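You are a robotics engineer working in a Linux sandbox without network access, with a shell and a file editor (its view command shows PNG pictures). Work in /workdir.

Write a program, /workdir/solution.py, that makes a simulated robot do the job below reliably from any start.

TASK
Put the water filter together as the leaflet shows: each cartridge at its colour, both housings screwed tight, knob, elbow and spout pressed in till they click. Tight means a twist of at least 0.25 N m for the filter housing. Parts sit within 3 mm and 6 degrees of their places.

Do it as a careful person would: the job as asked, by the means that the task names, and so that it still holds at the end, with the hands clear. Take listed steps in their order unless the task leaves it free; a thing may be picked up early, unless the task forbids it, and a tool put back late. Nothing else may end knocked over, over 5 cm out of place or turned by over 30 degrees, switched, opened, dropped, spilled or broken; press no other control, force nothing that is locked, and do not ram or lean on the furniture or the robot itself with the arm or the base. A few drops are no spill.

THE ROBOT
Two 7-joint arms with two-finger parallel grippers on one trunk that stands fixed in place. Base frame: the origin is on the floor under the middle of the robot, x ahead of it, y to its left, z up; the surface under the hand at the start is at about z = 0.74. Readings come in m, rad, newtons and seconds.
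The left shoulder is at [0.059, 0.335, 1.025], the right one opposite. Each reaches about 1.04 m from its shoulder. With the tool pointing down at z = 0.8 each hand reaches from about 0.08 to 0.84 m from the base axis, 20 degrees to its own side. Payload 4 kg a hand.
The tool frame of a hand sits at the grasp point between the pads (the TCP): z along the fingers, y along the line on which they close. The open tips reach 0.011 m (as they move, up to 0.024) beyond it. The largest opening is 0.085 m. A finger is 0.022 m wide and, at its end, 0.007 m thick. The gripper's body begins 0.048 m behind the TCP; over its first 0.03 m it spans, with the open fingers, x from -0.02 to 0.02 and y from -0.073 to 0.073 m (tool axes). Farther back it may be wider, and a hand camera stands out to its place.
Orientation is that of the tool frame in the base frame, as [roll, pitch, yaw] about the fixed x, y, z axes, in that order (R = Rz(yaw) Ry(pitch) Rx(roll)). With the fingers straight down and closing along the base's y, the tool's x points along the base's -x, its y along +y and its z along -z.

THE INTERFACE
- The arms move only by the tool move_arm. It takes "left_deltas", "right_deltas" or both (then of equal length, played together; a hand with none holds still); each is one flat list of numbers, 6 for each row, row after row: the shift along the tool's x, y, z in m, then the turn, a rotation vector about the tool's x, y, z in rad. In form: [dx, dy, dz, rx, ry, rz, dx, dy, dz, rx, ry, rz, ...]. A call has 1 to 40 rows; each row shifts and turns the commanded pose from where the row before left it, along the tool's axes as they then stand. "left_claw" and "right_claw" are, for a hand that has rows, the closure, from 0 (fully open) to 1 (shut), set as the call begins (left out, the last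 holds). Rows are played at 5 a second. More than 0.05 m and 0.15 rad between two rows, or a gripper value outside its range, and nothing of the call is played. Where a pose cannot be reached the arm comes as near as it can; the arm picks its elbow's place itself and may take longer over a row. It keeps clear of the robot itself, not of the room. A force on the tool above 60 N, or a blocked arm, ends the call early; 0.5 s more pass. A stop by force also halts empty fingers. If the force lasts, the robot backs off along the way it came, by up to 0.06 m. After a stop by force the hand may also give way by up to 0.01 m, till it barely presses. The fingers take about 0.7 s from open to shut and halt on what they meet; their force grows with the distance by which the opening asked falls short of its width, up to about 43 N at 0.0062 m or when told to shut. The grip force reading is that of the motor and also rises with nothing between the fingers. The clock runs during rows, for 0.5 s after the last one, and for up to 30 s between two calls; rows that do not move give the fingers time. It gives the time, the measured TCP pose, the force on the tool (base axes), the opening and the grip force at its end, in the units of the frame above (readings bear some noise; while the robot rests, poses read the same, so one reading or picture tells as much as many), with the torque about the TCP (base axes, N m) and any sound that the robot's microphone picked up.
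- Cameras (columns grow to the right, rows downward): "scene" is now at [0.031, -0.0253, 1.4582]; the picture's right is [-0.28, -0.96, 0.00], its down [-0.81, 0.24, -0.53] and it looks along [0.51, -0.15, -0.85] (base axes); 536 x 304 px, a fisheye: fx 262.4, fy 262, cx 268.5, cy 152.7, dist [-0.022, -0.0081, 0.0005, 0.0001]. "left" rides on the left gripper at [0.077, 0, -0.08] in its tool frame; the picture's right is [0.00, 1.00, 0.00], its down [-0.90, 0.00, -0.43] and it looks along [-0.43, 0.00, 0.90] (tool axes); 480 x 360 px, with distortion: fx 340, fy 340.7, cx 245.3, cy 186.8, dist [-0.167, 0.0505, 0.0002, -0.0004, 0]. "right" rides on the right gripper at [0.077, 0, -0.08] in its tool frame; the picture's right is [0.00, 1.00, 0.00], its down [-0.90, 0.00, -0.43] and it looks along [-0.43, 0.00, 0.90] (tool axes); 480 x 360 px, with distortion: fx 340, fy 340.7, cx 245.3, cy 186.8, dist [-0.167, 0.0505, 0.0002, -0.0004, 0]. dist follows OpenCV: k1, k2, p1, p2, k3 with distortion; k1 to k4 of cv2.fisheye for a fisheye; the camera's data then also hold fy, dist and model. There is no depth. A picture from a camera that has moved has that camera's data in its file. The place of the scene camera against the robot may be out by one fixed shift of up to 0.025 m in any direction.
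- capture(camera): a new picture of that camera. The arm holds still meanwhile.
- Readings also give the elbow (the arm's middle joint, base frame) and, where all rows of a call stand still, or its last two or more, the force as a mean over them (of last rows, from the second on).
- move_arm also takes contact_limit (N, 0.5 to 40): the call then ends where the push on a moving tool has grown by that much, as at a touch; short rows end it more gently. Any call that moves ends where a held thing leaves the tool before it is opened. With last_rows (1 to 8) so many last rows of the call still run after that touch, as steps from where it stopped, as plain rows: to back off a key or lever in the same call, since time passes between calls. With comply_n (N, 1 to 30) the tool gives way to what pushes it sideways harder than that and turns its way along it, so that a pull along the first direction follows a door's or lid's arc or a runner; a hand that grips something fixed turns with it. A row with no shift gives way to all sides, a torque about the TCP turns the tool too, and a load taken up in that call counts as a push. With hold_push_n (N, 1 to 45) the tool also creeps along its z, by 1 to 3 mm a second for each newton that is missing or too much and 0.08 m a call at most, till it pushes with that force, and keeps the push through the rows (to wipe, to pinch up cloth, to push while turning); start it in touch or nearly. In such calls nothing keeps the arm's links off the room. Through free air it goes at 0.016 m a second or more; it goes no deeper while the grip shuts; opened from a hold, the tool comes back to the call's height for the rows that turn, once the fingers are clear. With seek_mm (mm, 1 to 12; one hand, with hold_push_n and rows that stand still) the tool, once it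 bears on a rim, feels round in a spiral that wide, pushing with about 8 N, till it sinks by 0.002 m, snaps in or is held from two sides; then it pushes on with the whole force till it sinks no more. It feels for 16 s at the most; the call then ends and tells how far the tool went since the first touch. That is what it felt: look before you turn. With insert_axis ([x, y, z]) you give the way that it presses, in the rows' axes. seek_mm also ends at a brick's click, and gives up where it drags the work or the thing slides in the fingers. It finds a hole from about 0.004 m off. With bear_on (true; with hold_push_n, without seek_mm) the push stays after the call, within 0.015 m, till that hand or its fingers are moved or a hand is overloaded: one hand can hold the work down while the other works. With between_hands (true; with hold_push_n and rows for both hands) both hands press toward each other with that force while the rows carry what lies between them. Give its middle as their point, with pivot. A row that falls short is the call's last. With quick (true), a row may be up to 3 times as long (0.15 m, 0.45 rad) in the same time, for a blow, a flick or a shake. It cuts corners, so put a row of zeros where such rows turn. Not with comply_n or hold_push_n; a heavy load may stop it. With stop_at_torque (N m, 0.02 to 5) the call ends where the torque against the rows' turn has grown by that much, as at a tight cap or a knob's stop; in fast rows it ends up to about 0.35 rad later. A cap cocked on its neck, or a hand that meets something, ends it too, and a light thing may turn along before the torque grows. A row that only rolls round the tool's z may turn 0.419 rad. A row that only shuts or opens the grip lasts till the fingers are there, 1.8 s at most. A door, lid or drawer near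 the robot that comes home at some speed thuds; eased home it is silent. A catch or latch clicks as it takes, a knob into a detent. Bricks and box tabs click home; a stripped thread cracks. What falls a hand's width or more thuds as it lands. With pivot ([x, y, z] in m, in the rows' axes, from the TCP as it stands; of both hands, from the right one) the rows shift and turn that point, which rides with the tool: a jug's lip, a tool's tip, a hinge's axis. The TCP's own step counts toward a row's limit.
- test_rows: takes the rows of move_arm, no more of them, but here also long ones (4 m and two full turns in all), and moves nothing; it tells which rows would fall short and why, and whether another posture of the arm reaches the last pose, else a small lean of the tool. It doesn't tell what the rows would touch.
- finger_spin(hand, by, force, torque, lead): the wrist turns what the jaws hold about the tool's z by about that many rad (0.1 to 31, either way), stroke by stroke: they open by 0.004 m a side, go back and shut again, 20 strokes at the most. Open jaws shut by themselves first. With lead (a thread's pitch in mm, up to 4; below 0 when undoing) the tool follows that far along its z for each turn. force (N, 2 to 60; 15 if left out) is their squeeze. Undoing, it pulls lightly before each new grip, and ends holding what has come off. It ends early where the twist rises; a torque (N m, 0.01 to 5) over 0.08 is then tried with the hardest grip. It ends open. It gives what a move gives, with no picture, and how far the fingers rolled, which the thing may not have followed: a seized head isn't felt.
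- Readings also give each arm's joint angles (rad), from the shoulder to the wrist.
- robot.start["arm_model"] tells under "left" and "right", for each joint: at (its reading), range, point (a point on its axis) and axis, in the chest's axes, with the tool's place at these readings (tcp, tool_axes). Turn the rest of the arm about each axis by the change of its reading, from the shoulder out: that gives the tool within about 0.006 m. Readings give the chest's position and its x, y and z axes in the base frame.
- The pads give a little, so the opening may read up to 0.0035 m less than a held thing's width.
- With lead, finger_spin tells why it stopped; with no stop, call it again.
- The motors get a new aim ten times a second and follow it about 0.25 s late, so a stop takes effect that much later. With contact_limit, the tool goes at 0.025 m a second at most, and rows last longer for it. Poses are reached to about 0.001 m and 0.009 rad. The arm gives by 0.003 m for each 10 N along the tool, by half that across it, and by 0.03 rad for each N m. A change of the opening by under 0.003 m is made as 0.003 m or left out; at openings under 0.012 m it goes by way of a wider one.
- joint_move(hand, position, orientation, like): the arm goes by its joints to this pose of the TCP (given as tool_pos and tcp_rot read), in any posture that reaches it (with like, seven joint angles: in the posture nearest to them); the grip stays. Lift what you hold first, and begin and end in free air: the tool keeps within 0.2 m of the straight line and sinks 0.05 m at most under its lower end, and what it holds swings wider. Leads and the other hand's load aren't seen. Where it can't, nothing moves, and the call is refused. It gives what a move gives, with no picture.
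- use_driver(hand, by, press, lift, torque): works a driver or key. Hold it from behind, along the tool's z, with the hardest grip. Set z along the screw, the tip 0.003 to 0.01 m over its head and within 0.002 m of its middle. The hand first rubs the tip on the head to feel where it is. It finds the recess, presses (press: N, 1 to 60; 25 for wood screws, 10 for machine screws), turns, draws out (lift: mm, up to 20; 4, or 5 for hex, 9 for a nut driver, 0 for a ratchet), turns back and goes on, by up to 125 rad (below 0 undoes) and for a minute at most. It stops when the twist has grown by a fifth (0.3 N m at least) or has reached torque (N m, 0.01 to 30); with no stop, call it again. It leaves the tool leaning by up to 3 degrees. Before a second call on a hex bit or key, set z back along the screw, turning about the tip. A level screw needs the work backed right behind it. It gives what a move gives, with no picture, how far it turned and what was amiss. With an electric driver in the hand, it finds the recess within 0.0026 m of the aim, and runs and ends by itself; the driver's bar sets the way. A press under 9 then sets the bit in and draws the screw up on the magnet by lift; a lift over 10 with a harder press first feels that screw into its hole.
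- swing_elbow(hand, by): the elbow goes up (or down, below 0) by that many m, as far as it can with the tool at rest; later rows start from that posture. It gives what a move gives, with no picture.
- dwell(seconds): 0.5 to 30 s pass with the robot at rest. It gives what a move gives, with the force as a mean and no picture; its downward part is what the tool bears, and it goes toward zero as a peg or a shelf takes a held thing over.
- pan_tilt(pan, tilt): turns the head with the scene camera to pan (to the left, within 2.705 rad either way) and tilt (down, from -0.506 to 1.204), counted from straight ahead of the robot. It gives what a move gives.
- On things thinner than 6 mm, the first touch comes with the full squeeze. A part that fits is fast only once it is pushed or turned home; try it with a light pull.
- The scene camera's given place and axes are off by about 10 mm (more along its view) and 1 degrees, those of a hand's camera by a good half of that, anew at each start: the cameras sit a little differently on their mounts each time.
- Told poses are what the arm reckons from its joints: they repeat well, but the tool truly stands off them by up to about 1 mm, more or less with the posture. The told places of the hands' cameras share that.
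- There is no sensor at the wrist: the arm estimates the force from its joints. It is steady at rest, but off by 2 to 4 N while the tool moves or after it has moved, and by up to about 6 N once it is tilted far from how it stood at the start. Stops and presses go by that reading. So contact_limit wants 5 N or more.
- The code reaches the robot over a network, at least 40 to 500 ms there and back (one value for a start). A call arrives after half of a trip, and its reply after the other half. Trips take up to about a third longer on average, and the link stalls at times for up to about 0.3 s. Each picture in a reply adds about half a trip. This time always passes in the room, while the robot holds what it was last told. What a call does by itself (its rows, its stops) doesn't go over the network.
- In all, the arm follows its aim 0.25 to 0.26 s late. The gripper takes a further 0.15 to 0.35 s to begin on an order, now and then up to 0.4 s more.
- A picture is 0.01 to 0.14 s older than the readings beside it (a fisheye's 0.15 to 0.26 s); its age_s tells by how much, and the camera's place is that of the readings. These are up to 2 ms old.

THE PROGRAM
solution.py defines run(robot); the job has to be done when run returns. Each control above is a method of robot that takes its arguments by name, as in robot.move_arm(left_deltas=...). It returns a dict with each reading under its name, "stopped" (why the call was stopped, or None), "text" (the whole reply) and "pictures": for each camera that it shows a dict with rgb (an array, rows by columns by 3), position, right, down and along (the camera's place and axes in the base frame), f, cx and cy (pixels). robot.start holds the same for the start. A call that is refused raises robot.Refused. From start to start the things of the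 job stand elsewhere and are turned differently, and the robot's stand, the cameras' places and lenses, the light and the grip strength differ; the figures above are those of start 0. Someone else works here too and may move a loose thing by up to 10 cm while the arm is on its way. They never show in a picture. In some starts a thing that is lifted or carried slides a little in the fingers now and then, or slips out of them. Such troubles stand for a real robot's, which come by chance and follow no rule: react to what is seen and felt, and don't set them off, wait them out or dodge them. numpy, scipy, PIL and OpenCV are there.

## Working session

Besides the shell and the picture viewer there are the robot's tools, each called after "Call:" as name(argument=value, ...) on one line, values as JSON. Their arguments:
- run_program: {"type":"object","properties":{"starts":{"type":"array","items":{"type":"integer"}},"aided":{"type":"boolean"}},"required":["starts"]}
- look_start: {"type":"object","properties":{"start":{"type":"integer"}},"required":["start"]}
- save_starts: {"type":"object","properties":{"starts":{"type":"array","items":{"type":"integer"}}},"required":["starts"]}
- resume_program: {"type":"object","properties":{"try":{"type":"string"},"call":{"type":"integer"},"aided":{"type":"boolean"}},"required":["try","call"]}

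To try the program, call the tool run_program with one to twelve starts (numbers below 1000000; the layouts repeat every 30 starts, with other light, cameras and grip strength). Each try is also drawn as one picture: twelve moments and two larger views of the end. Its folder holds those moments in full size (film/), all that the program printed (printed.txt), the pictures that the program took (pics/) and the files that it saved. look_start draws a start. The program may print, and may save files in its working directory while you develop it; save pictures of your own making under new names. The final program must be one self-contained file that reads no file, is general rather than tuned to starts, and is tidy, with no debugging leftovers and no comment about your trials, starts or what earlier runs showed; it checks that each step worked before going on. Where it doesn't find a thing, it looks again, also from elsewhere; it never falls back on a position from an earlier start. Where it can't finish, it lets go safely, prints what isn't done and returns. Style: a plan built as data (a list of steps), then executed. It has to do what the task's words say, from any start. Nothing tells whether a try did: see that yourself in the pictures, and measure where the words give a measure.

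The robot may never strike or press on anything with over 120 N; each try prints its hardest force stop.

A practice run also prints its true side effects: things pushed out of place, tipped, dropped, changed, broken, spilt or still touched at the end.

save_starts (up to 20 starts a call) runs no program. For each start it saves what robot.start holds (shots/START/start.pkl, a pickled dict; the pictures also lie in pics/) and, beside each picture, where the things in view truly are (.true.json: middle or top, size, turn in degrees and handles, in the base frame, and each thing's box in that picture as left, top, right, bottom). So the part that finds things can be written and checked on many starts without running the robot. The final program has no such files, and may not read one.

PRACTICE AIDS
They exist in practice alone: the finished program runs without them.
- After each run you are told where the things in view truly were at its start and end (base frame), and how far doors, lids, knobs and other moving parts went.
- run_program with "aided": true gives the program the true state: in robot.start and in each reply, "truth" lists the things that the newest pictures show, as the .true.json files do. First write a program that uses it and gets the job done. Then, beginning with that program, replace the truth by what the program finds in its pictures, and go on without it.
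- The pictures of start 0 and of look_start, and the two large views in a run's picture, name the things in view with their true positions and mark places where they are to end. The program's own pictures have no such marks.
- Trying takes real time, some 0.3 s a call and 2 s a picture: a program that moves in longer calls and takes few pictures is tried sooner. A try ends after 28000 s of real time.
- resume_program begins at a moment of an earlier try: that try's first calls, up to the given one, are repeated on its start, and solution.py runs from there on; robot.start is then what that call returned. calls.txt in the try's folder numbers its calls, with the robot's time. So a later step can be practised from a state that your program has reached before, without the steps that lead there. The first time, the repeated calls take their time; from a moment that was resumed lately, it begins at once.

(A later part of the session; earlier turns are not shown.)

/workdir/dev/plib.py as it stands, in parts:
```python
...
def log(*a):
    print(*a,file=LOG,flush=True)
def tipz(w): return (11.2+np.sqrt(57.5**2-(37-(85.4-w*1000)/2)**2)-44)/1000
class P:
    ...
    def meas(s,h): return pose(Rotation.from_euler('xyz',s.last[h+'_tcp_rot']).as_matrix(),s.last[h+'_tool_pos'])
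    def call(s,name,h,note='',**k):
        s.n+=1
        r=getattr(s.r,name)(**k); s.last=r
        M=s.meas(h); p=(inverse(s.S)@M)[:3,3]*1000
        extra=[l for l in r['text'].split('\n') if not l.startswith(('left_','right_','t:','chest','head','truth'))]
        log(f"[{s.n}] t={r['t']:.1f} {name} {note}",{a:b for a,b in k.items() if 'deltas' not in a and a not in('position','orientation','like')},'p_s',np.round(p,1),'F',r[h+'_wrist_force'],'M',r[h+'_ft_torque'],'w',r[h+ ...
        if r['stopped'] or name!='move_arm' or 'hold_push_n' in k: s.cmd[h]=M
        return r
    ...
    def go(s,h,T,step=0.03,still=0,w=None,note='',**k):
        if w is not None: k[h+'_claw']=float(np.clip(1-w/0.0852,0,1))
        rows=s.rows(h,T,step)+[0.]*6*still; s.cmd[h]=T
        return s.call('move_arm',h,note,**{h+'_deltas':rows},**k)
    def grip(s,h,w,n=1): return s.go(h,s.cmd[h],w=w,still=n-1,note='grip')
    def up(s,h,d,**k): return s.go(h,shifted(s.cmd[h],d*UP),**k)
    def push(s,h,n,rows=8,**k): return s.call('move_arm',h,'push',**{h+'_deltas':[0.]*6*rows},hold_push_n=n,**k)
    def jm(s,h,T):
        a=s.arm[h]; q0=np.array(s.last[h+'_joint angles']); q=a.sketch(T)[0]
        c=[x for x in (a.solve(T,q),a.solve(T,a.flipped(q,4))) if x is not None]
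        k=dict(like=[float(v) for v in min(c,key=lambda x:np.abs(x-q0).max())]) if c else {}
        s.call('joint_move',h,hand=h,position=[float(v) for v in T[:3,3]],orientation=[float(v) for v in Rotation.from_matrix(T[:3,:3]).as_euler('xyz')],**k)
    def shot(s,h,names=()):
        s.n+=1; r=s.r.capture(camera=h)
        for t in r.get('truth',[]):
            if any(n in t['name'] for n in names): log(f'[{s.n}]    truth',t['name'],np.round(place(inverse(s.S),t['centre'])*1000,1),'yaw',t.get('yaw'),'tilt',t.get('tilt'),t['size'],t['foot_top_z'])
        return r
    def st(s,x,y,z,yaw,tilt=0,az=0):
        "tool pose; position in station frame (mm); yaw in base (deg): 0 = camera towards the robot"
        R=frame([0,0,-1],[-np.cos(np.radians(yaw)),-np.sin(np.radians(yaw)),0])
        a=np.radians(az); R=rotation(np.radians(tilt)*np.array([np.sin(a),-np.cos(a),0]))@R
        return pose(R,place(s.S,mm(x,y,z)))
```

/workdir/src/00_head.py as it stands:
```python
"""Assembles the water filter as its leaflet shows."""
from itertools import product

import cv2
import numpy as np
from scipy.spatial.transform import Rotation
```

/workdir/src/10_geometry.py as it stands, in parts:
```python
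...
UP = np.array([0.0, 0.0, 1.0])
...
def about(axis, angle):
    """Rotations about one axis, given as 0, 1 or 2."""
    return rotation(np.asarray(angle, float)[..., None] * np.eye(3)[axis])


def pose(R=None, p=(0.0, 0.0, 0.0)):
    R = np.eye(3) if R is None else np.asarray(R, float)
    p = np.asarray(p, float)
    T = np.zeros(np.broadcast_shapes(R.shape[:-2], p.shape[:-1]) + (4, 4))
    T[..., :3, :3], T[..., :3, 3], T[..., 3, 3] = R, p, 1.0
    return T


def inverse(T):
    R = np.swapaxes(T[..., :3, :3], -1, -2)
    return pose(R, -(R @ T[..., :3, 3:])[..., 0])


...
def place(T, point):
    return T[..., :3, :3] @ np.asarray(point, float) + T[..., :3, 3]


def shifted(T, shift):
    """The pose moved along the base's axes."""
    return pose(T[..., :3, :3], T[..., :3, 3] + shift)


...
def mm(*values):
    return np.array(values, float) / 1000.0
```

View /workdir/v/a.png

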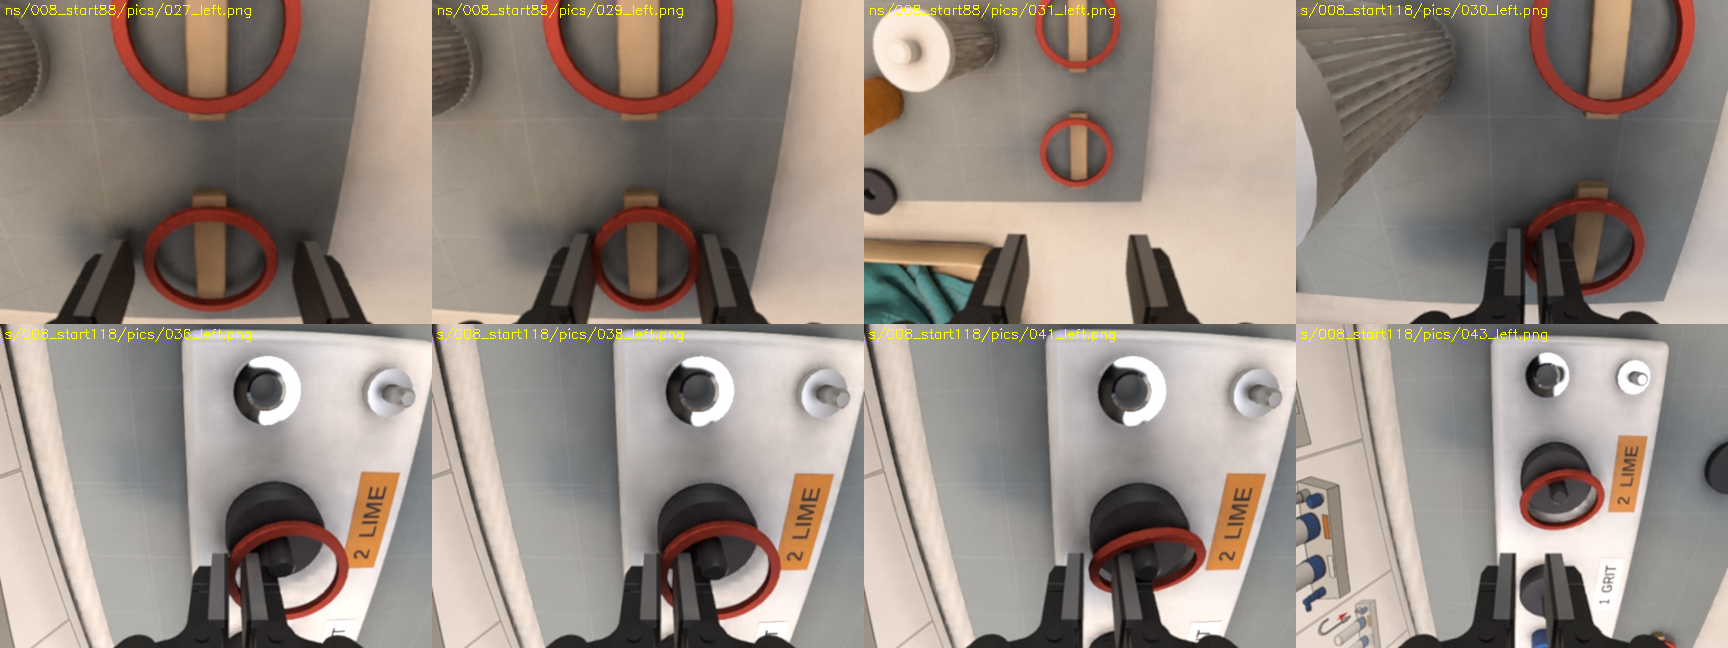

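```bash
cd /workdir; python3 - <<'EOF'
s=open('dev/plib.py').read()
s=s.replace("""        log(f"[{s.n}] t={r['t']:.1f} {name} {note}",{a:b for a,b in k.items() if 'deltas' not in a and a not in('position','orientation','like')},'p_s',np.round(p,1),'F',r[h+'_wrist_force'],'M',r[h+'_ft_torque'],'w',r[h+'_gripper_width'],'g',r[h+'_gripper_force'],'stop',r['stopped'],'|',' '.join(extra)[:400], {a:b for a,b in r.items() if a not in s.r.start})
        if r['stopped'] or name!='move_arm' or 'hold_push_n' in k: s.cmd[h]=M""",
"""        ex={a:b for a,b in r.items() if a not in s.r.start and 'mean force' not in a and 'joints allow' not in a}
        log(f"[{s.n}] t={r['t']:.0f} {note or name}",*[f'{a}={b}' for a,b in k.items() if 'deltas' not in a and 'claw' not in a and a not in('position','orientation','like','hand')],np.round(p,1),'F',r[h+'_wrist_force'],'Mz',r[h+'_ft_torque'][2],'w',round(r[h+'_gripper_width']*1000,1),'g',r[h+'_gripper_force'],(r['stopped'] or '').replace('the force on the tool changed by as much as was asked','touch').split('; the commanded')[0],ex or '')
        if r['stopped'] or name!='move_arm' or 'hold_push_n' in k or 'out of reach' in r['text']: s.cmd[h]=M""")
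s=s.replace("""t.get('tilt'),t['size'],t['foot_top_z'])""","""t.get('tilt'))""")
s=s.replace("""            if any(n in t['name'] for n in names):""","""            if any(n in t['name'] for n in names) and np.linalg.norm((t['centre']-s.meas(h)[:3,3])[:2])<0.05:""")
s+='''    def fine(s,h,T):
        s.go(h,T,still=1)
        for _ in range(2):
            M=s.meas(h); e=T[:3,3]-M[:3,3]
            if np.linalg.norm(e)<0.0003: break
            s.go(h,shifted(s.cmd[h],e),still=1,note='trim')
'''
open('dev/plib.py','w').write(s)
EOF
cat > dev/p2.py <<'EOF'
def run(robot):
    p=P(robot); p.S=pose(about(2,np.pi/2),[0.639,-0.06,0.74]); L,R='left','right'; V=VAR%6
    p.go(L,shifted(p.cmd[L],[-0.05,0.15,0.05]))
    for i,(rx,bx) in enumerate(((-170,45),(-255,-45))):
        tilt,ox,oy=[[(0,0,0),(0,1,0)],[(0,0,1),(0,0,-1)],[(0,2,0),(0,0,-2)],[(15,0,0),(15,1.5,0)],[(15,0,-1.5),(15,0,1.5)],[(25,0,0),(25,1.5,-1.5)]][V][i]
        log('RING',tilt,ox,oy)
        tz=24.6; y0=-110+22.3
        p.jm(R,p.st(rx,y0,150,-90)); p.grip(R,.022)
        p.fine(R,p.st(rx,y0,18.3+tz,-90))
        p.grip(R,0,4); G=inverse(p.meas(R))@p.S@pose(p=mm(rx,-110,21)); p.up(R,.11); p.shot(R,['sealing'])
        # ring pose: pivot on the held wall, far side down
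        def goal(z,dy=0): return p.S@pose(p=mm(bx+ox,12+22.3+oy+dy,z))@pose(about(0,np.radians(tilt)))@pose(p=mm(0,-22.3,0))@inverse(G)
        dy=-2 if tilt else 0
        p.go(R,goal(125)); p.fine(R,goal(72,dy)); p.shot(R,['sealing'])
        p.go(R,shifted(p.cmd[R],-0.0125*UP),step=.003,contact_limit=8)
        if tilt: p.go(R,shifted(p.cmd[R],p.S[:3,:3]@mm(0,3,0)),still=1)
        p.shot(R,['sealing']); p.grip(R,.012,4); p.shot(R,['sealing'])
        p.up(R,.07); p.shot(R,['sealing'])
    off=[0,1,1.5,2,3,4][V]; log('CART',off)
    p.go(R,p.st(-197,-1,170,-90),w=.06); p.fine(R,p.st(-197,-1,12+72,-90))
    p.grip(R,0,4); p.up(R,.10)
    p.go(R,p.st(45+off,12,184,-90)); p.fine(R,p.st(45+off,12,80+72,-90)); p.shot(R,['cartridge'])
    r=p.go(R,p.st(45+off,12,50+72,-90),step=.004,contact_limit=8); p.shot(R,['cartridge'])
    if place(inverse(p.S),r['right_tool_pos'])[2]>.135: p.push(R,12,seek_mm=6)
    p.push(R,30); p.shot(R,['cartridge','base'])
    p.grip(R,.05,4); p.up(R,.07); p.shot(R,['cartridge','base'])
    tz=tipz(.0415)*1000; log('DISC',off)
    p.go(R,p.st(-204,106,190,-90),w=.06); p.fine(R,p.st(-204,106,14+tz,-90))
    p.grip(R,0,4); p.up(R,.15); p.go(R,p.st(45,12,165+tz,-90))
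    p.fine(R,p.st(45+off,12,155+tz,-90)); p.shot(R,['centring'])
    r=p.go(R,p.st(45+off,12,136+tz,-90),step=.003,contact_limit=8); p.shot(R,['centring'])
    if place(inverse(p.S),r['right_tool_pos'])[2]>.146+tz/1000: p.push(R,10,seek_mm=6)
    p.push(R,20); p.grip(R,.055,4); p.up(R,.02); p.shot(R,['centring','cartridge'])
    p.go(R,p.st(-260,20,260,-90)); log('HOUSING',off)
    p.jm(L,p.st(175,65,200,90)); p.fine(L,p.st(175,65,12+95,90))
    p.grip(L,0,4); p.shot(L,['housing']); p.up(L,.142)
    p.fine(L,p.st(45+off,12,154+95,90)); p.shot(L,['housing'])
    r=p.go(L,p.st(45+off,12,40+95,90),step=.005,contact_limit=8); p.shot(L,['housing','centring'])
    if place(inverse(p.S),r['left_tool_pos'])[2]>.165:
        p.push(L,10,seek_mm=6); p.go(L,shifted(p.cmd[L],-0.1*UP),step=.005,contact_limit=8)
    p.push(L,8); p.shot(L,['housing','base'])
    if place(inverse(p.S),p.last['left_tool_pos'])[2]<.165:
      for i in range(3):
        r=p.call('finger_spin',L,hand=L,by=12,force=20,torque=0.5,lead=[2,3,4][V%3]); p.shot(L,['housing','base'])
        if 'twist' in r['text'] or 'tight' in r['text']: break
    p.grip(L,.085,4); p.up(L,.07); p.shot(L,['housing','base'])
    log('KNOB',off); tz=tipz(.026)*1000
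    p.go(L,p.st(230,-60,200,90),w=.045); p.go(L,p.st(281,-124,90,90)); p.fine(L,p.st(281,-124,20+tz,90)); p.grip(L,0,4); p.up(L,.05); p.shot(L,['knob'])
    p.go(L,p.st(200,-110,130,90));p.go(L,p.st(105,-28,110+tz,180)); p.fine(L,p.st(105+off,-28,70+8+tz,180)); p.shot(L,['knob'])
    p.go(L,p.st(105+off,-28,45+8+tz,180),step=.003,contact_limit=8); p.shot(L,['knob'])
    p.push(L,15,seek_mm=6); p.push(L,25); p.push(L,35); p.push(L,45); p.shot(L,['knob'])
    p.grip(L,.04,4); p.up(L,.13); p.shot(L,['knob'])
    log('SPOUT',off)
    T=p.st(185+8,-35,15+95+20,90); p.go(L,shifted(T,.07*UP),w=.03); p.fine(L,T); p.grip(L,0,4); p.shot(L,['spout']); p.up(L,.06); p.shot(L,['spout'])
    Rr=pose(about(1,np.radians(4.3)),mm(185,-35,14)); G=inverse(T)@p.S@Rr
    p.go(L,p.S@pose(p=mm(105,20,75))@inverse(G)); p.fine(L,p.S@pose(p=mm(105+off,20,64))@inverse(G)); p.shot(L,['spout'])
    p.go(L,shifted(p.cmd[L],-0.02*UP),step=.003,contact_limit=8); p.shot(L,['spout'])
    ax=[float(v) for v in -p.cmd[L][2,:3]]
    p.push(L,15,seek_mm=6,insert_axis=ax); p.push(L,25,insert_axis=ax); p.push(L,35,insert_axis=ax); p.push(L,45,insert_axis=ax); p.shot(L,['spout'])
    p.grip(L,.03,4); p.up(L,.08); p.shot(L,['spout'])
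EOF
cat src/00_head.py src/10_geometry.py src/40_arm.py dev/plib.py dev/p2.py > solution.py; python3 -c "import ast;ast.parse(open('solution.py').read())"
```

```text
(no output)
```

Call:
run_program(starts=[3,33,63,93,123,153], aided=true)

```text
start 3: the program ran to its end; ended at 337 s after 141 calls; force stops 0; side effects: none; picture: runs/009_start3/film.png
truly, at the start (base frame, m): sealing ring middle [0.749, -0.315, 0.761], turned 90.0 degrees; pleated cartridge middle [0.64, -0.257, 0.798], turned 2.0 degrees; centring ring middle [0.533, -0.264, 0.756], turned -25.0 degrees; sealing ring middle [0.749, -0.23, 0.761], turned 90.0 degrees; resin cartridge middle [0.68, -0.397, 0.781], turned 165.0 degrees; centring ring middle [0.867, -0.191, 0.744], turned 99.0 degrees; filter housing middle [0.574, 0.115, 0.808], turned 90.0 degrees; filter housing middle [0.574, 0.2, 0.808], turned 90.0 degrees; swan neck spout middle [0.674, 0.15, 0.817], turned 90.0 degrees; inlet elbow middle [0.791, 0.16, 0.755], turned 82.0 degrees; valve knob middle [0.763, 0.221, 0.762], turned -154.0 degrees; teal t-shirt middle [0.543, -0.529, 0.776], its own corners (two of the hem, then the upper outer ends) [[0.539, -0.45, 0.745], [0.547, -0.522, 0.745], [0.444, -0.578, 0.745], [0.62, -0.474, 0.745]], the middle of its top edge [0.519, -0.613, 0.749], 21% lying open; ironing tray middle [0.534, -0.526, 0.755], turned 180.0 degrees; water filter leaflet middle [0.394, -0.06, 0.873], turned 90.0 degrees; filter base middle [0.639, -0.06, 0.784], turned 90.0 degrees; filter parts board middle [0.659, -0.06, 0.754], turned 90.0 degrees
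truly, at the end (base frame, m): pleated cartridge middle [0.626, -0.014, 0.844], turned -1.0 degrees; centring ring middle [0.737, 0.041, 0.756], turned -107.0 degrees; resin cartridge middle [0.68, -0.397, 0.78], turned 164.0 degrees; centring ring middle [0.867, -0.191, 0.744], turned 99.0 degrees; filter housing middle [0.626, -0.014, 0.844], turned 77.0 degrees; filter housing middle [0.574, 0.2, 0.808], turned 90.0 degrees; swan neck spout middle [0.626, 0.146, 0.759], turned 7.0 degrees; inlet elbow middle [0.792, 0.159, 0.755], turned 83.0 degrees; valve knob middle [0.666, 0.046, 0.8], turned -72.0 degrees; filter base middle [0.639, -0.059, 0.784], turned 90.0 degrees; filter parts board middle [0.659, -0.06, 0.754], turned 90.0 degrees; water filter leaflet middle [0.394, -0.06, 0.873], turned 90.0 degrees; teal t-shirt middle [0.543, -0.529, 0.776], its own corners (two of the hem, then the upper outer ends) [[0.539, -0.45, 0.745], [0.547, -0.522, 0.745], [0.444, -0.578, 0.745], [0.62, -0.475, 0.745]], the middle of its top edge [0.519, -0.613, 0.749], 20% lying open; ironing tray middle [0.534, -0.526, 0.755], turned 180.0 degrees

start 33: the program ran to its end; ended at 216 s after 141 calls; force stops 0; side effects: none; picture: runs/009_start33/film.png
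truly, at the start (base frame, m): sealing ring middle [0.749, -0.315, 0.761], turned 90.0 degrees; pleated cartridge middle [0.64, -0.257, 0.798], turned 2.0 degrees; centring ring middle [0.533, -0.264, 0.756], turned -25.0 degrees; sealing ring middle [0.749, -0.23, 0.761], turned 90.0 degrees; resin cartridge middle [0.68, -0.397, 0.781], turned 165.0 degrees; centring ring middle [0.867, -0.191, 0.744], turned 99.0 degrees; filter housing middle [0.574, 0.115, 0.808], turned 90.0 degrees; filter housing middle [0.574, 0.2, 0.808], turned 90.0 degrees; swan neck spout middle [0.674, 0.15, 0.817], turned 90.0 degrees; inlet elbow middle [0.791, 0.16, 0.755], turned 82.0 degrees; valve knob middle [0.763, 0.221, 0.762], turned -154.0 degrees; water filter leaflet middle [0.394, -0.06, 0.873], turned 90.0 degrees; filter base middle [0.639, -0.06, 0.784], turned 90.0 degrees; filter parts board middle [0.659, -0.06, 0.754], turned 90.0 degrees; teal t-shirt middle [0.543, -0.529, 0.776], its own corners (two of the hem, then the upper outer ends) [[0.539, -0.45, 0.745], [0.547, -0.522, 0.745], [0.444, -0.578, 0.745], [0.62, -0.474, 0.745]], the middle of its top edge [0.519, -0.613, 0.749], 21% lying open; ironing tray middle [0.534, -0.526, 0.755], turned 180.0 degrees
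truly, at the end (base frame, m): pleated cartridge middle [0.628, -0.004, 0.844], turned -3.0 degrees; centring ring middle [0.629, -0.004, 0.885], turned -26.0 degrees; sealing ring middle [0.629, -0.004, 0.786], turned 87.0 degrees; resin cartridge middle [0.68, -0.397, 0.78], turned 164.0 degrees; centring ring middle [0.867, -0.191, 0.744], turned 99.0 degrees; filter housing middle [0.792, 0.058, 0.777], turned 59.0 degrees; filter housing middle [0.574, 0.2, 0.808], turned 90.0 degrees; swan neck spout middle [0.531, 0.049, 0.763], turned -144.0 degrees; inlet elbow middle [0.792, 0.159, 0.755], turned 84.0 degrees; valve knob middle [0.672, 0.053, 0.8], turned -74.0 degrees; filter base middle [0.638, -0.05, 0.784], turned 87.0 degrees; filter parts board middle [0.659, -0.06, 0.754], turned 90.0 degrees; water filter leaflet middle [0.394, -0.06, 0.873], turned 90.0 degrees; teal t-shirt middle [0.543, -0.529, 0.776], its own corners (two of the hem, then the upper outer ends) [[0.539, -0.45, 0.745], [0.547, -0.522, 0.745], [0.444, -0.578, 0.745], [0.62, -0.475, 0.745]], the middle of its top edge [0.519, -0.613, 0.749], 21% lying open; ironing tray middle [0.534, -0.526, 0.755], turned 180.0 degrees

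start 63: the program ran to its end; ended at 334 s after 142 calls; force stops 0; side effects: none; picture: runs/009_start63/film.png
truly, at the start (base frame, m): sealing ring middle [0.749, -0.315, 0.761], turned 90.0 degrees; pleated cartridge middle [0.64, -0.257, 0.798], turned 2.0 degrees; centring ring middle [0.533, -0.264, 0.756], turned -25.0 degrees; sealing ring middle [0.749, -0.23, 0.761], turned 90.0 degrees; resin cartridge middle [0.68, -0.397, 0.781], turned 165.0 degrees; centring ring middle [0.867, -0.191, 0.744], turned 99.0 degrees; filter housing middle [0.574, 0.115, 0.808], turned 90.0 degrees; filter housing middle [0.574, 0.2, 0.808], turned 90.0 degrees; swan neck spout middle [0.674, 0.15, 0.817], turned 90.0 degrees; inlet elbow middle [0.791, 0.16, 0.755], turned 82.0 degrees; valve knob middle [0.763, 0.221, 0.762], turned -154.0 degrees; water filter leaflet middle [0.394, -0.06, 0.873], turned 90.0 degrees; filter base middle [0.639, -0.06, 0.784], turned 90.0 degrees; teal t-shirt middle [0.543, -0.529, 0.776], its own corners (two of the hem, then the upper outer ends) [[0.539, -0.45, 0.745], [0.547, -0.522, 0.745], [0.444, -0.578, 0.745], [0.62, -0.474, 0.745]], the middle of its top edge [0.519, -0.613, 0.749], 21% lying open; filter parts board middle [0.659, -0.06, 0.754], turned 90.0 degrees; ironing tray middle [0.534, -0.526, 0.755], turned 180.0 degrees
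truly, at the end (base frame, m): pleated cartridge middle [0.624, -0.013, 0.844], turned 1.0 degrees; centring ring middle [0.645, 0.029, 0.791], turned -60.0 degrees; sealing ring middle [0.624, -0.013, 0.786], turned 87.0 degrees; resin cartridge middle [0.68, -0.397, 0.78], turned 164.0 degrees; centring ring middle [0.867, -0.191, 0.744], turned 99.0 degrees; filter housing middle [0.624, -0.014, 0.844], turned 80.0 degrees; filter housing middle [0.574, 0.2, 0.808], turned 90.0 degrees; swan neck spout middle [0.612, 0.144, 0.767], turned 54.0 degrees; inlet elbow middle [0.792, 0.158, 0.755], turned 85.0 degrees; valve knob middle [0.67, 0.045, 0.807], turned -70.0 degrees; filter base middle [0.633, -0.059, 0.784], turned 86.0 degrees; filter parts board middle [0.659, -0.06, 0.754], turned 90.0 degrees; water filter leaflet middle [0.394, -0.06, 0.873], turned 90.0 degrees; teal t-shirt middle [0.543, -0.529, 0.776], its own corners (two of the hem, then the upper outer ends) [[0.539, -0.45, 0.745], [0.547, -0.522, 0.745], [0.444, -0.578, 0.745], [0.62, -0.475, 0.745]], the middle of its top edge [0.519, -0.613, 0.749], 20% lying open; ironing tray middle [0.534, -0.526, 0.755], turned 180.0 degrees

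start 93: the program ran to its end; ended at 357 s after 145 calls; force stops 0; side effects: none; picture: runs/009_start93/film.png
truly, at the start (base frame, m): sealing ring middle [0.749, -0.315, 0.761], turned 90.0 degrees; pleated cartridge middle [0.64, -0.257, 0.798], turned 2.0 degrees; centring ring middle [0.533, -0.264, 0.756], turned -25.0 degrees; sealing ring middle [0.749, -0.23, 0.761], turned 90.0 degrees; resin cartridge middle [0.68, -0.397, 0.781], turned 165.0 degrees; centring ring middle [0.867, -0.191, 0.744], turned 99.0 degrees; filter housing middle [0.574, 0.115, 0.808], turned 90.0 degrees; filter housing middle [0.574, 0.2, 0.808], turned 90.0 degrees; swan neck spout middle [0.674, 0.15, 0.817], turned 90.0 degrees; inlet elbow middle [0.791, 0.16, 0.755], turned 82.0 degrees; valve knob middle [0.763, 0.221, 0.762], turned -154.0 degrees; water filter leaflet middle [0.394, -0.06, 0.873], turned 90.0 degrees; filter base middle [0.639, -0.06, 0.784], turned 90.0 degrees; filter parts board middle [0.659, -0.06, 0.754], turned 90.0 degrees
truly, at the end (base frame, m): sealing ring middle [0.627, -0.105, 0.793], turned 91.0 degrees; pleated cartridge middle [0.64, -0.257, 0.798], turned 7.0 degrees; centring ring middle [0.556, -0.314, 0.756], turned -34.0 degrees; sealing ring middle [0.629, -0.015, 0.786], turned 93.0 degrees; resin cartridge middle [0.68, -0.397, 0.78], turned 164.0 degrees; centring ring middle [0.867, -0.191, 0.744], turned 99.0 degrees; filter housing middle [0.628, -0.015, 0.844], turned 80.0 degrees; filter housing middle [0.572, 0.201, 0.808], turned 89.0 degrees; swan neck spout middle [0.621, 0.143, 0.759], turned 3.0 degrees; inlet elbow middle [0.792, 0.159, 0.755], turned 84.0 degrees; valve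 knob middle [0.668, 0.045, 0.8], turned -72.0 degrees; filter base middle [0.64, -0.06, 0.784], turned 90.0 degrees; filter parts board middle [0.659, -0.06, 0.754], turned 90.0 degrees; water filter leaflet middle [0.394, -0.06, 0.873], turned 90.0 degrees; teal t-shirt middle [0.543, -0.529, 0.776], its own corners (two of the hem, then the upper outer ends) [[0.539, -0.45, 0.745], [0.547, -0.522, 0.745], [0.444, -0.578, 0.745], [0.62, -0.475, 0.745]], the middle of its top edge [0.519, -0.613, 0.749], 20% lying open; ironing tray middle [0.534, -0.526, 0.755], turned 180.0 degrees

start 123: the program ran to its end; ended at 245 s after 143 calls; force stops 0; side effects: none; picture: runs/009_start123/film.png
truly, at the start (base frame, m): sealing ring middle [0.749, -0.315, 0.761], turned 90.0 degrees; pleated cartridge middle [0.64, -0.257, 0.798], turned 2.0 degrees; centring ring middle [0.533, -0.264, 0.756], turned -25.0 degrees; sealing ring middle [0.749, -0.23, 0.761], turned 90.0 degrees; resin cartridge middle [0.68, -0.397, 0.781], turned 165.0 degrees; centring ring middle [0.867, -0.191, 0.744], turned 99.0 degrees; filter housing middle [0.574, 0.115, 0.808], turned 90.0 degrees; filter housing middle [0.574, 0.2, 0.808], turned 90.0 degrees; swan neck spout middle [0.674, 0.15, 0.817], turned 90.0 degrees; valve knob middle [0.763, 0.221, 0.762], turned -154.0 degrees; water filter leaflet middle [0.394, -0.06, 0.873], turned 90.0 degrees; filter base middle [0.639, -0.06, 0.784], turned 90.0 degrees; filter parts board middle [0.659, -0.06, 0.754], turned 90.0 degrees; teal t-shirt middle [0.543, -0.529, 0.776], its own corners (two of the hem, then the upper outer ends) [[0.539, -0.45, 0.745], [0.547, -0.522, 0.745], [0.444, -0.578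, 0.745], [0.62, -0.474, 0.745]], the middle of its top edge [0.519, -0.613, 0.749], 21% lying open; ironing tray middle [0.534, -0.526, 0.755], turned 180.0 degrees; toothbrush parts board middle [0.444, -0.21, 0.589], turned 90.0 degrees
truly, at the end (base frame, m): sealing ring middle [0.623, -0.094, 0.794], turned 89.0 degrees; pleated cartridge middle [0.632, -0.006, 0.846], turned 6.0 degrees; centring ring middle [0.637, -0.008, 0.885], turned -23.0 degrees; sealing ring middle [0.628, -0.005, 0.786], turned 85.0 degrees; resin cartridge middle [0.68, -0.397, 0.78], turned 164.0 degrees; centring ring middle [0.867, -0.191, 0.744], turned 99.0 degrees; filter housing middle [0.662, -0.032, 0.92], turned 97.0 degrees; filter housing middle [0.574, 0.2, 0.808], turned 90.0 degrees; swan neck spout middle [0.617, 0.089, 0.813], turned 92.0 degrees; inlet elbow middle [0.792, 0.159, 0.755], turned 84.0 degrees; filter base middle [0.638, -0.05, 0.784], turned 87.0 degrees; filter parts board middle [0.659, -0.06, 0.754], turned 90.0 degrees; water filter leaflet middle [0.394, -0.06, 0.873], turned 90.0 degrees; teal t-shirt middle [0.543, -0.529, 0.776], its own corners (two of the hem, then the upper outer ends) [[0.539, -0.45, 0.745], [0.547, -0.522, 0.745], [0.444, -0.578, 0.745], [0.62, -0.475, 0.745]], the middle of its top edge [0.519, -0.613, 0.749], 21% lying open; ironing tray middle [0.534, -0.526, 0.755], turned 180.0 degrees

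start 153: the program ran to its end; ended at 234 s after 144 calls; force stops 0; side effects: filter housing0 on the floor; picture: runs/009_start153/film.png
truly, at the start (base frame, m): sealing ring middle [0.749, -0.315, 0.761], turned 90.0 degrees; pleated cartridge middle [0.64, -0.257, 0.798], turned 2.0 degrees; centring ring middle [0.533, -0.264, 0.756], turned -25.0 degrees; sealing ring middle [0.749, -0.23, 0.761], turned 90.0 degrees; resin cartridge middle [0.68, -0.397, 0.781], turned 165.0 degrees; centring ring middle [0.867, -0.191, 0.744], turned 99.0 degrees; filter housing middle [0.574, 0.115, 0.808], turned 90.0 degrees; filter housing middle [0.574, 0.2, 0.808], turned 90.0 degrees; swan neck spout middle [0.674, 0.15, 0.817], turned 90.0 degrees; inlet elbow middle [0.791, 0.16, 0.755], turned 82.0 degrees; valve knob middle [0.763, 0.221, 0.762], turned -154.0 degrees; water filter leaflet middle [0.394, -0.06, 0.873], turned 90.0 degrees; filter base middle [0.639, -0.06, 0.784], turned 90.0 degrees; teal t-shirt middle [0.543, -0.529, 0.776], its own corners (two of the hem, then the upper outer ends) [[0.539, -0.45, 0.745], [0.547, -0.522, 0.745], [0.444, -0.578, 0.745], [0.62, -0.474, 0.745]], the middle of its top edge [0.519, -0.613, 0.749], 21% lying open; filter parts board middle [0.659, -0.06, 0.754], turned 90.0 degrees; ironing tray middle [0.534, -0.526, 0.755], turned 180.0 degrees
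truly, at the end (base frame, m): sealing ring middle [0.624, -0.092, 0.794], turned 85.0 degrees; pleated cartridge middle [0.629, -0.003, 0.844], turned -4.0 degrees; centring ring middle [0.629, -0.003, 0.884], turned -28.0 degrees; sealing ring middle [0.629, -0.003, 0.793], turned 86.0 degrees; resin cartridge middle [0.68, -0.397, 0.78], turned 164.0 degrees; centring ring middle [0.867, -0.191, 0.744], turned 99.0 degrees; filter housing middle [0.574, 0.2, 0.808], turned 90.0 degrees; swan neck spout middle [0.586, 0.086, 0.766], turned -152.0 degrees; inlet elbow middle [0.792, 0.159, 0.755], turned 84.0 degrees; valve knob middle [0.671, 0.055, 0.8], turned -72.0 degrees; filter base middle [0.638, -0.048, 0.784], turned 87.0 degrees; filter parts board middle [0.659, -0.06, 0.754], turned 90.0 degrees; water filter leaflet middle [0.377, -0.013, 0.873], turned 86.0 degrees; teal t-shirt middle [0.543, -0.529, 0.776], its own corners (two of the hem, then the upper outer ends) [[0.539, -0.45, 0.745], [0.547, -0.522, 0.745], [0.444, -0.578, 0.745], [0.62, -0.475, 0.745]], the middle of its top edge [0.519, -0.613, 0.749], 21% lying open; ironing tray middle [0.534, -0.526, 0.755], turned 180.0 degrees; toothbrush parts board middle [0.444, -0.21, 0.589], turned 90.0 degrees
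```

```bash
cd /workdir; grep -v "trim\|\] t=[0-9]* move_arm \[" runs/009_start3/log.txt | cut -c1-400 | sed 's/ \+/ /g'
```

```text
RING 0 0 0
[2] t=16 joint_move [-169.6 -87.3 149.7] F [-1.5, -2.1, -0.9] Mz -0.1 w 85.1 g 0.0 
[3] t=18 grip [-169.7 -87.3 150. ] F [-1.4, -2.1, -1.0] Mz -0.08 w 22.0 g 0.0 
[7] t=23 grip [-170.2 -87.2 42.7] F [-0.3, -0.6, -0.1] Mz 0.08 w 6.5 g 52.3 
[9] truth sealing ring [-169. -109. 132.] yaw 90.0 tilt 0
[13] truth sealing ring [45. 12. 72.] yaw 90.0 tilt 0
[14] t=31 move_arm contact_limit=8 [45.1 35.2 82. ] F [-1.1, 0.2, 2.1] Mz 0.09 w 6.5 g 52.7 
[15] truth sealing ring [45. 13. 61.] yaw 90.0 tilt 0
[16] t=33 grip [45.4 36.2 82.1] F [-3.5, 0.2, 1.5] Mz 0.03 w 11.5 g 0.0 
[17] truth sealing ring [45. 12. 53.] yaw 88.0 tilt 16
[19] truth sealing ring [45. 12. 53.] yaw 88.0 tilt 16
RING 0 1 0
[20] t=38 joint_move [-255.6 -87.6 149.8] F [-0.2, 0.9, -1.9] Mz -0.01 w 12.1 g 0.0 
[21] t=39 grip [-255.1 -87.7 149.9] F [0.4, 0.1, -2.1] Mz 0.09 w 22.0 g 0.1 
[23] t=42 grip [-255. -87.5 42.9] F [-1.7, 0.4, -0.8] Mz -0.03 w 6.5 g 53.0 
[25] truth sealing ring [-254. -110. 132.] yaw 91.0 tilt 0
[30] truth sealing ring [-44. 12. 72.] yaw 90.0 tilt 0
[31] t=51 move_arm contact_limit=8 [-44.3 34.7 82.1] F [-2.5, -0.8, 3.1] Mz 0.13 w 6.5 g 53.6 
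[32] truth sealing ring [-44. 13. 60.] yaw 90.0 tilt 0
[33] t=53 grip [-43.8 35.3 82.1] F [-4.0, -0.6, 3.0] Mz -0.06 w 11.5 g 0.1 
[34] truth sealing ring [-45. 11. 46.] yaw 91.0 tilt 0
[36] truth sealing ring [-45. 11. 46.] yaw 91.0 tilt 0
CART 0
[41] t=62 grip [-197.3 -1.1 84.2] F [-1.4, 0.1, 0.2] Mz -0.11 w 34.0 g 54.0 
[47] truth pleated cartridge [ 46. 13. 126.] yaw 2.0 tilt 0
[48] t=72 move_arm contact_limit=8 [ 45.2 11.6 130. ] F [-1.0, -0.3, 0.4] Mz 0.13 w 34.0 g 53.5 stopped in row 8 (right hand): touch {'stopped in row 8 (right hand)': "the force on the tool changed by as much as was asked; the commanded pose now lies on the row's line, as far along as the tool got"}
[49] truth pleated cartridge [ 45. 12. 104.] yaw 2.0 tilt 0
[50] t=74 push hold_push_n=30 [ 45.5 11.2 129.7] F [-7.3, -4.9, 29.4] Mz 0.11 w 34.0 g 53.8 
[51] truth pleated cartridge [ 46. 11. 104.] yaw 2.0 tilt 0
[51] truth filter base [ 0. 0. 44.] yaw 90.0 tilt 0
[52] t=77 grip [ 45.1 11. 129.9] F [-0.6, -0.4, 0.0] Mz -0.1 w 50.0 g 0.1 
[54] truth pleated cartridge [ 45. 11. 104.] yaw 2.0 tilt 0
[54] truth filter base [ 0. 0. 44.] yaw 90.0 tilt 0
DISC 0
[59] t=87 grip [-203.3 109.6 34.6] F [-2.2, 0.4, 3.0] Mz -0.04 w 41.6 g 53.3 
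[65] truth centring ring [ 54. 12. 162.] yaw -25.0 tilt 16
[66] t=96 move_arm contact_limit=8 [ 53.1 12. 174.3] F [-2.6, -1.7, -0.1] Mz 0.04 w 41.6 g 53.0 stopped in row 5 (right hand): touch {'stopped in row 5 (right hand)': "the force on the tool changed by as much as was asked; the commanded pose now lies on the row's line, as far along as the tool got"}
[67] truth centring ring [ 52. 12. 157.] yaw -25.0 tilt 15
[68] t=114 push hold_push_n=10 seek_mm=6 [ 50.9 6.3 174.7] F [-1.3, 0.9, 5.8] Mz 0.08 w 41.6 g 53.6 {'the right tool went since the first touch': [0.0051, -0.0023, 0.0002]}
[69] t=116 push hold_push_n=20 [ 52.2 6.3 171.9] F [-3.7, -0.1, 19.2] Mz 0.01 w 41.6 g 53.1 
[70] t=118 grip [ 52.2 6. 171.7] F [-0.5, -0.1, -1.2] Mz -0.03 w 55.3 g 0.1 
[72] truth pleated cartridge [ 46. 12. 104.] yaw -1.0 tilt 0
HOUSING 0
[74] t=128 joint_move [175.1 64.9 200.2] F [1.0, -0.8, -0.5] Mz 0.02 w 85.1 g 0.0 
[77] t=133 grip [175.2 65.1 107.1] F [1.3, -0.7, 0.5] Mz -0.1 w 47.5 g 53.2 
[78] truth filter housing [175. 65. 68.] yaw 90.0 tilt 0
[83] truth filter housing [ 46. 12. 211.] yaw 90.0 tilt 0
[84] t=144 move_arm contact_limit=8 [ 45.5 11.9 149.3] F [0.6, 1.3, 0.5] Mz -0.01 w 47.5 g 52.9 stopped in row 23 (left hand): touch {'stopped in row 23 (left hand)': "the force on the tool changed by as much as was asked; the commanded pose now lies on the row's line, as far along as the tool got"}
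[85] truth filter housing [ 46. 12. 110.] yaw 90.0 tilt 0
[86] t=147 push hold_push_n=8 [ 45.5 11.9 149.3] F [0.7, 2.2, 7.6] Mz -0.05 w 47.5 g 52.8 
[87] truth filter housing [ 46. 12. 110.] yaw 90.0 tilt 0
[87] truth filter base [ 1. 0. 44.] yaw 90.0 tilt 0
[88] t=208 finger_spin by=12 force=20 torque=0.5 lead=2 [ 46.4 11.6 146. ] F [0.1, -0.7, -0.4] Mz 0.01 w 70.7 g 0.1 {'fingers rolled': 12.008, 'strokes': 6}
[89] truth filter housing [ 46. 12. 106.] yaw 123.0 tilt 0
[89] truth filter base [ 1. 0. 44.] yaw 90.0 tilt 0
[90] t=254 finger_spin by=12 force=20 torque=0.5 lead=2 [ 46.2 11.5 144.5] F [1.1, 0.7, -0.5] Mz -0.14 w 70.7 g 0.0 the twist at the wrist rose to the torque asked for {'fingers rolled': 6.702, 'strokes': 5}
[91] truth filter housing [ 46. 12. 104.] yaw 76.0 tilt 0
[91] truth filter base [ 1. 0. 44.] yaw 90.0 tilt 0
[92] t=256 grip [ 46.2 11.5 144.5] F [1.1, 0.8, -0.6] Mz -0.15 w 84.8 g 0.0 
[94] truth filter housing [ 46. 12. 104.] yaw 76.0 tilt 0
[94] truth filter base [ 1. 0. 44.] yaw 90.0 tilt 0
KNOB 0
[100] t=266 grip [ 281. -123.5 43.7] F [0.9, 0.3, 0.4] Mz -0.07 w 25.2 g 54.3 
[102] truth valve knob [ 281. -124. 72.] yaw -154.0 tilt 0
[108] truth valve knob [105. -28. 81.] yaw -64.0 tilt 0
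[109] t=278 move_arm contact_limit=8 [105.4 -28.4 83. ] F [1.3, 0.2, 1.2] Mz -0.06 w 25.2 g 53.5 stopped in row 9 (left hand): touch {'stopped in row 9 (left hand)': "the force on the tool changed by as much as was asked; the commanded pose now lies on the row's line, as far along as the tool got"}
[110] truth valve knob [105. -28. 61.] yaw -64.0 tilt 0
[111] t=287 push hold_push_n=15 seek_mm=6 [105.9 -26.1 83.1] F [1.2, -0.4, 1.3] Mz -0.09 w 25.2 g 54.0 stopped in row 8 (left hand): it sank and bears again, or is held from two sides {'the left tool went since the first touch': [-0.0025, 0.0005, 0.0002], 'stopped in row 8 (left hand)': 'it sank and bears again, or is held from two sides; the commanded pose is now the measured one'}
[112] t=289 push hold_push_n=25 [106.4 -26.5 81.7] F [-9.0, 4.8, 25.6] Mz -0.03 w 25.2 g 53.7 {'heard': 'snap'}
[113] t=292 push hold_push_n=35 [106.1 -28.4 77.9] F [-10.4, 6.2, 33.8] Mz 0.07 w 24.8 g 53.8 
[114] t=294 push hold_push_n=45 [106. -30.3 72.5] F [-12.7, 9.2, 44.6] Mz 0.21 w 24.5 g 53.8 
[115] truth valve knob [106. -27. 60.] yaw -72.0 tilt 0
[116] t=297 grip [106. -30.3 72.6] F [0.9, -0.2, 0.4] Mz 0.22 w 40.3 g 0.0 
[118] truth valve knob [106. -27. 60.] yaw -72.0 tilt 0
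SPOUT 0
[123] t=307 grip [192.5 -36.7 130.1] F [2.9, -2.0, -0.1] Mz -0.07 w 7.9 g 54.1 
[124] truth swan neck spout [212. -34. 76.] yaw 94.0 tilt 6
[126] truth swan neck spout [213. -34. 136.] yaw 93.0 tilt 6
[131] truth swan neck spout [135. 15. 133.] yaw 81.0 tilt 10
[132] t=315 move_arm contact_limit=8 [104.5 20.1 161.7] F [-0.4, 0.7, 1.2] Mz -0.03 w 8.5 g 53.8 
[133] truth swan neck spout [135. 15. 114.] yaw 81.0 tilt 10
[134] t=326 push hold_push_n=15 seek_mm=6 insert_axis=[0.0749787268263277, 1.2057498885333479e-17, 0.9971851335251158] [111.4 19.4 145.4] F [0.0, 1.0, -0.2] Mz -0.01 w 7.9 g 53.6 stopped in row 8 (left hand): it sank and bears again, or is held from two sides {'the left tool went since the first touch': [0.0006, 0.0071, -0.0164], 'stopped in row 8 (left hand)': 'it sank and bears again, or is hel
[135] t=328 push hold_push_n=25 insert_axis=[0.0749787268263277, 1.2057498885333479e-17, 0.9971851335251158] [109.1 17.9 145. ] F [-3.8, 1.2, 24.6] Mz 0.03 w 7.9 g 53.9 
[136] t=330 push hold_push_n=35 insert_axis=[0.0749787268263277, 1.2057498885333479e-17, 0.9971851335251158] [106.6 17.4 144.5] F [-2.7, 0.1, 34.6] Mz 0.06 w 7.9 g 53.6 
[137] t=332 push hold_push_n=45 insert_axis=[0.0749787268263277, 1.2057498885333479e-17, 0.9971851335251158] [103.5 18.4 126.3] F [-5.7, -2.8, 38.7] Mz 0.17 w 7.9 g 53.8 
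[138] truth swan neck spout [137. 18. 100.] yaw 87.0 tilt 17
[139] t=335 grip [103.7 17.6 125.5] F [0.1, 0.9, -0.3] Mz 0.05 w 30.4 g 0.1 
```

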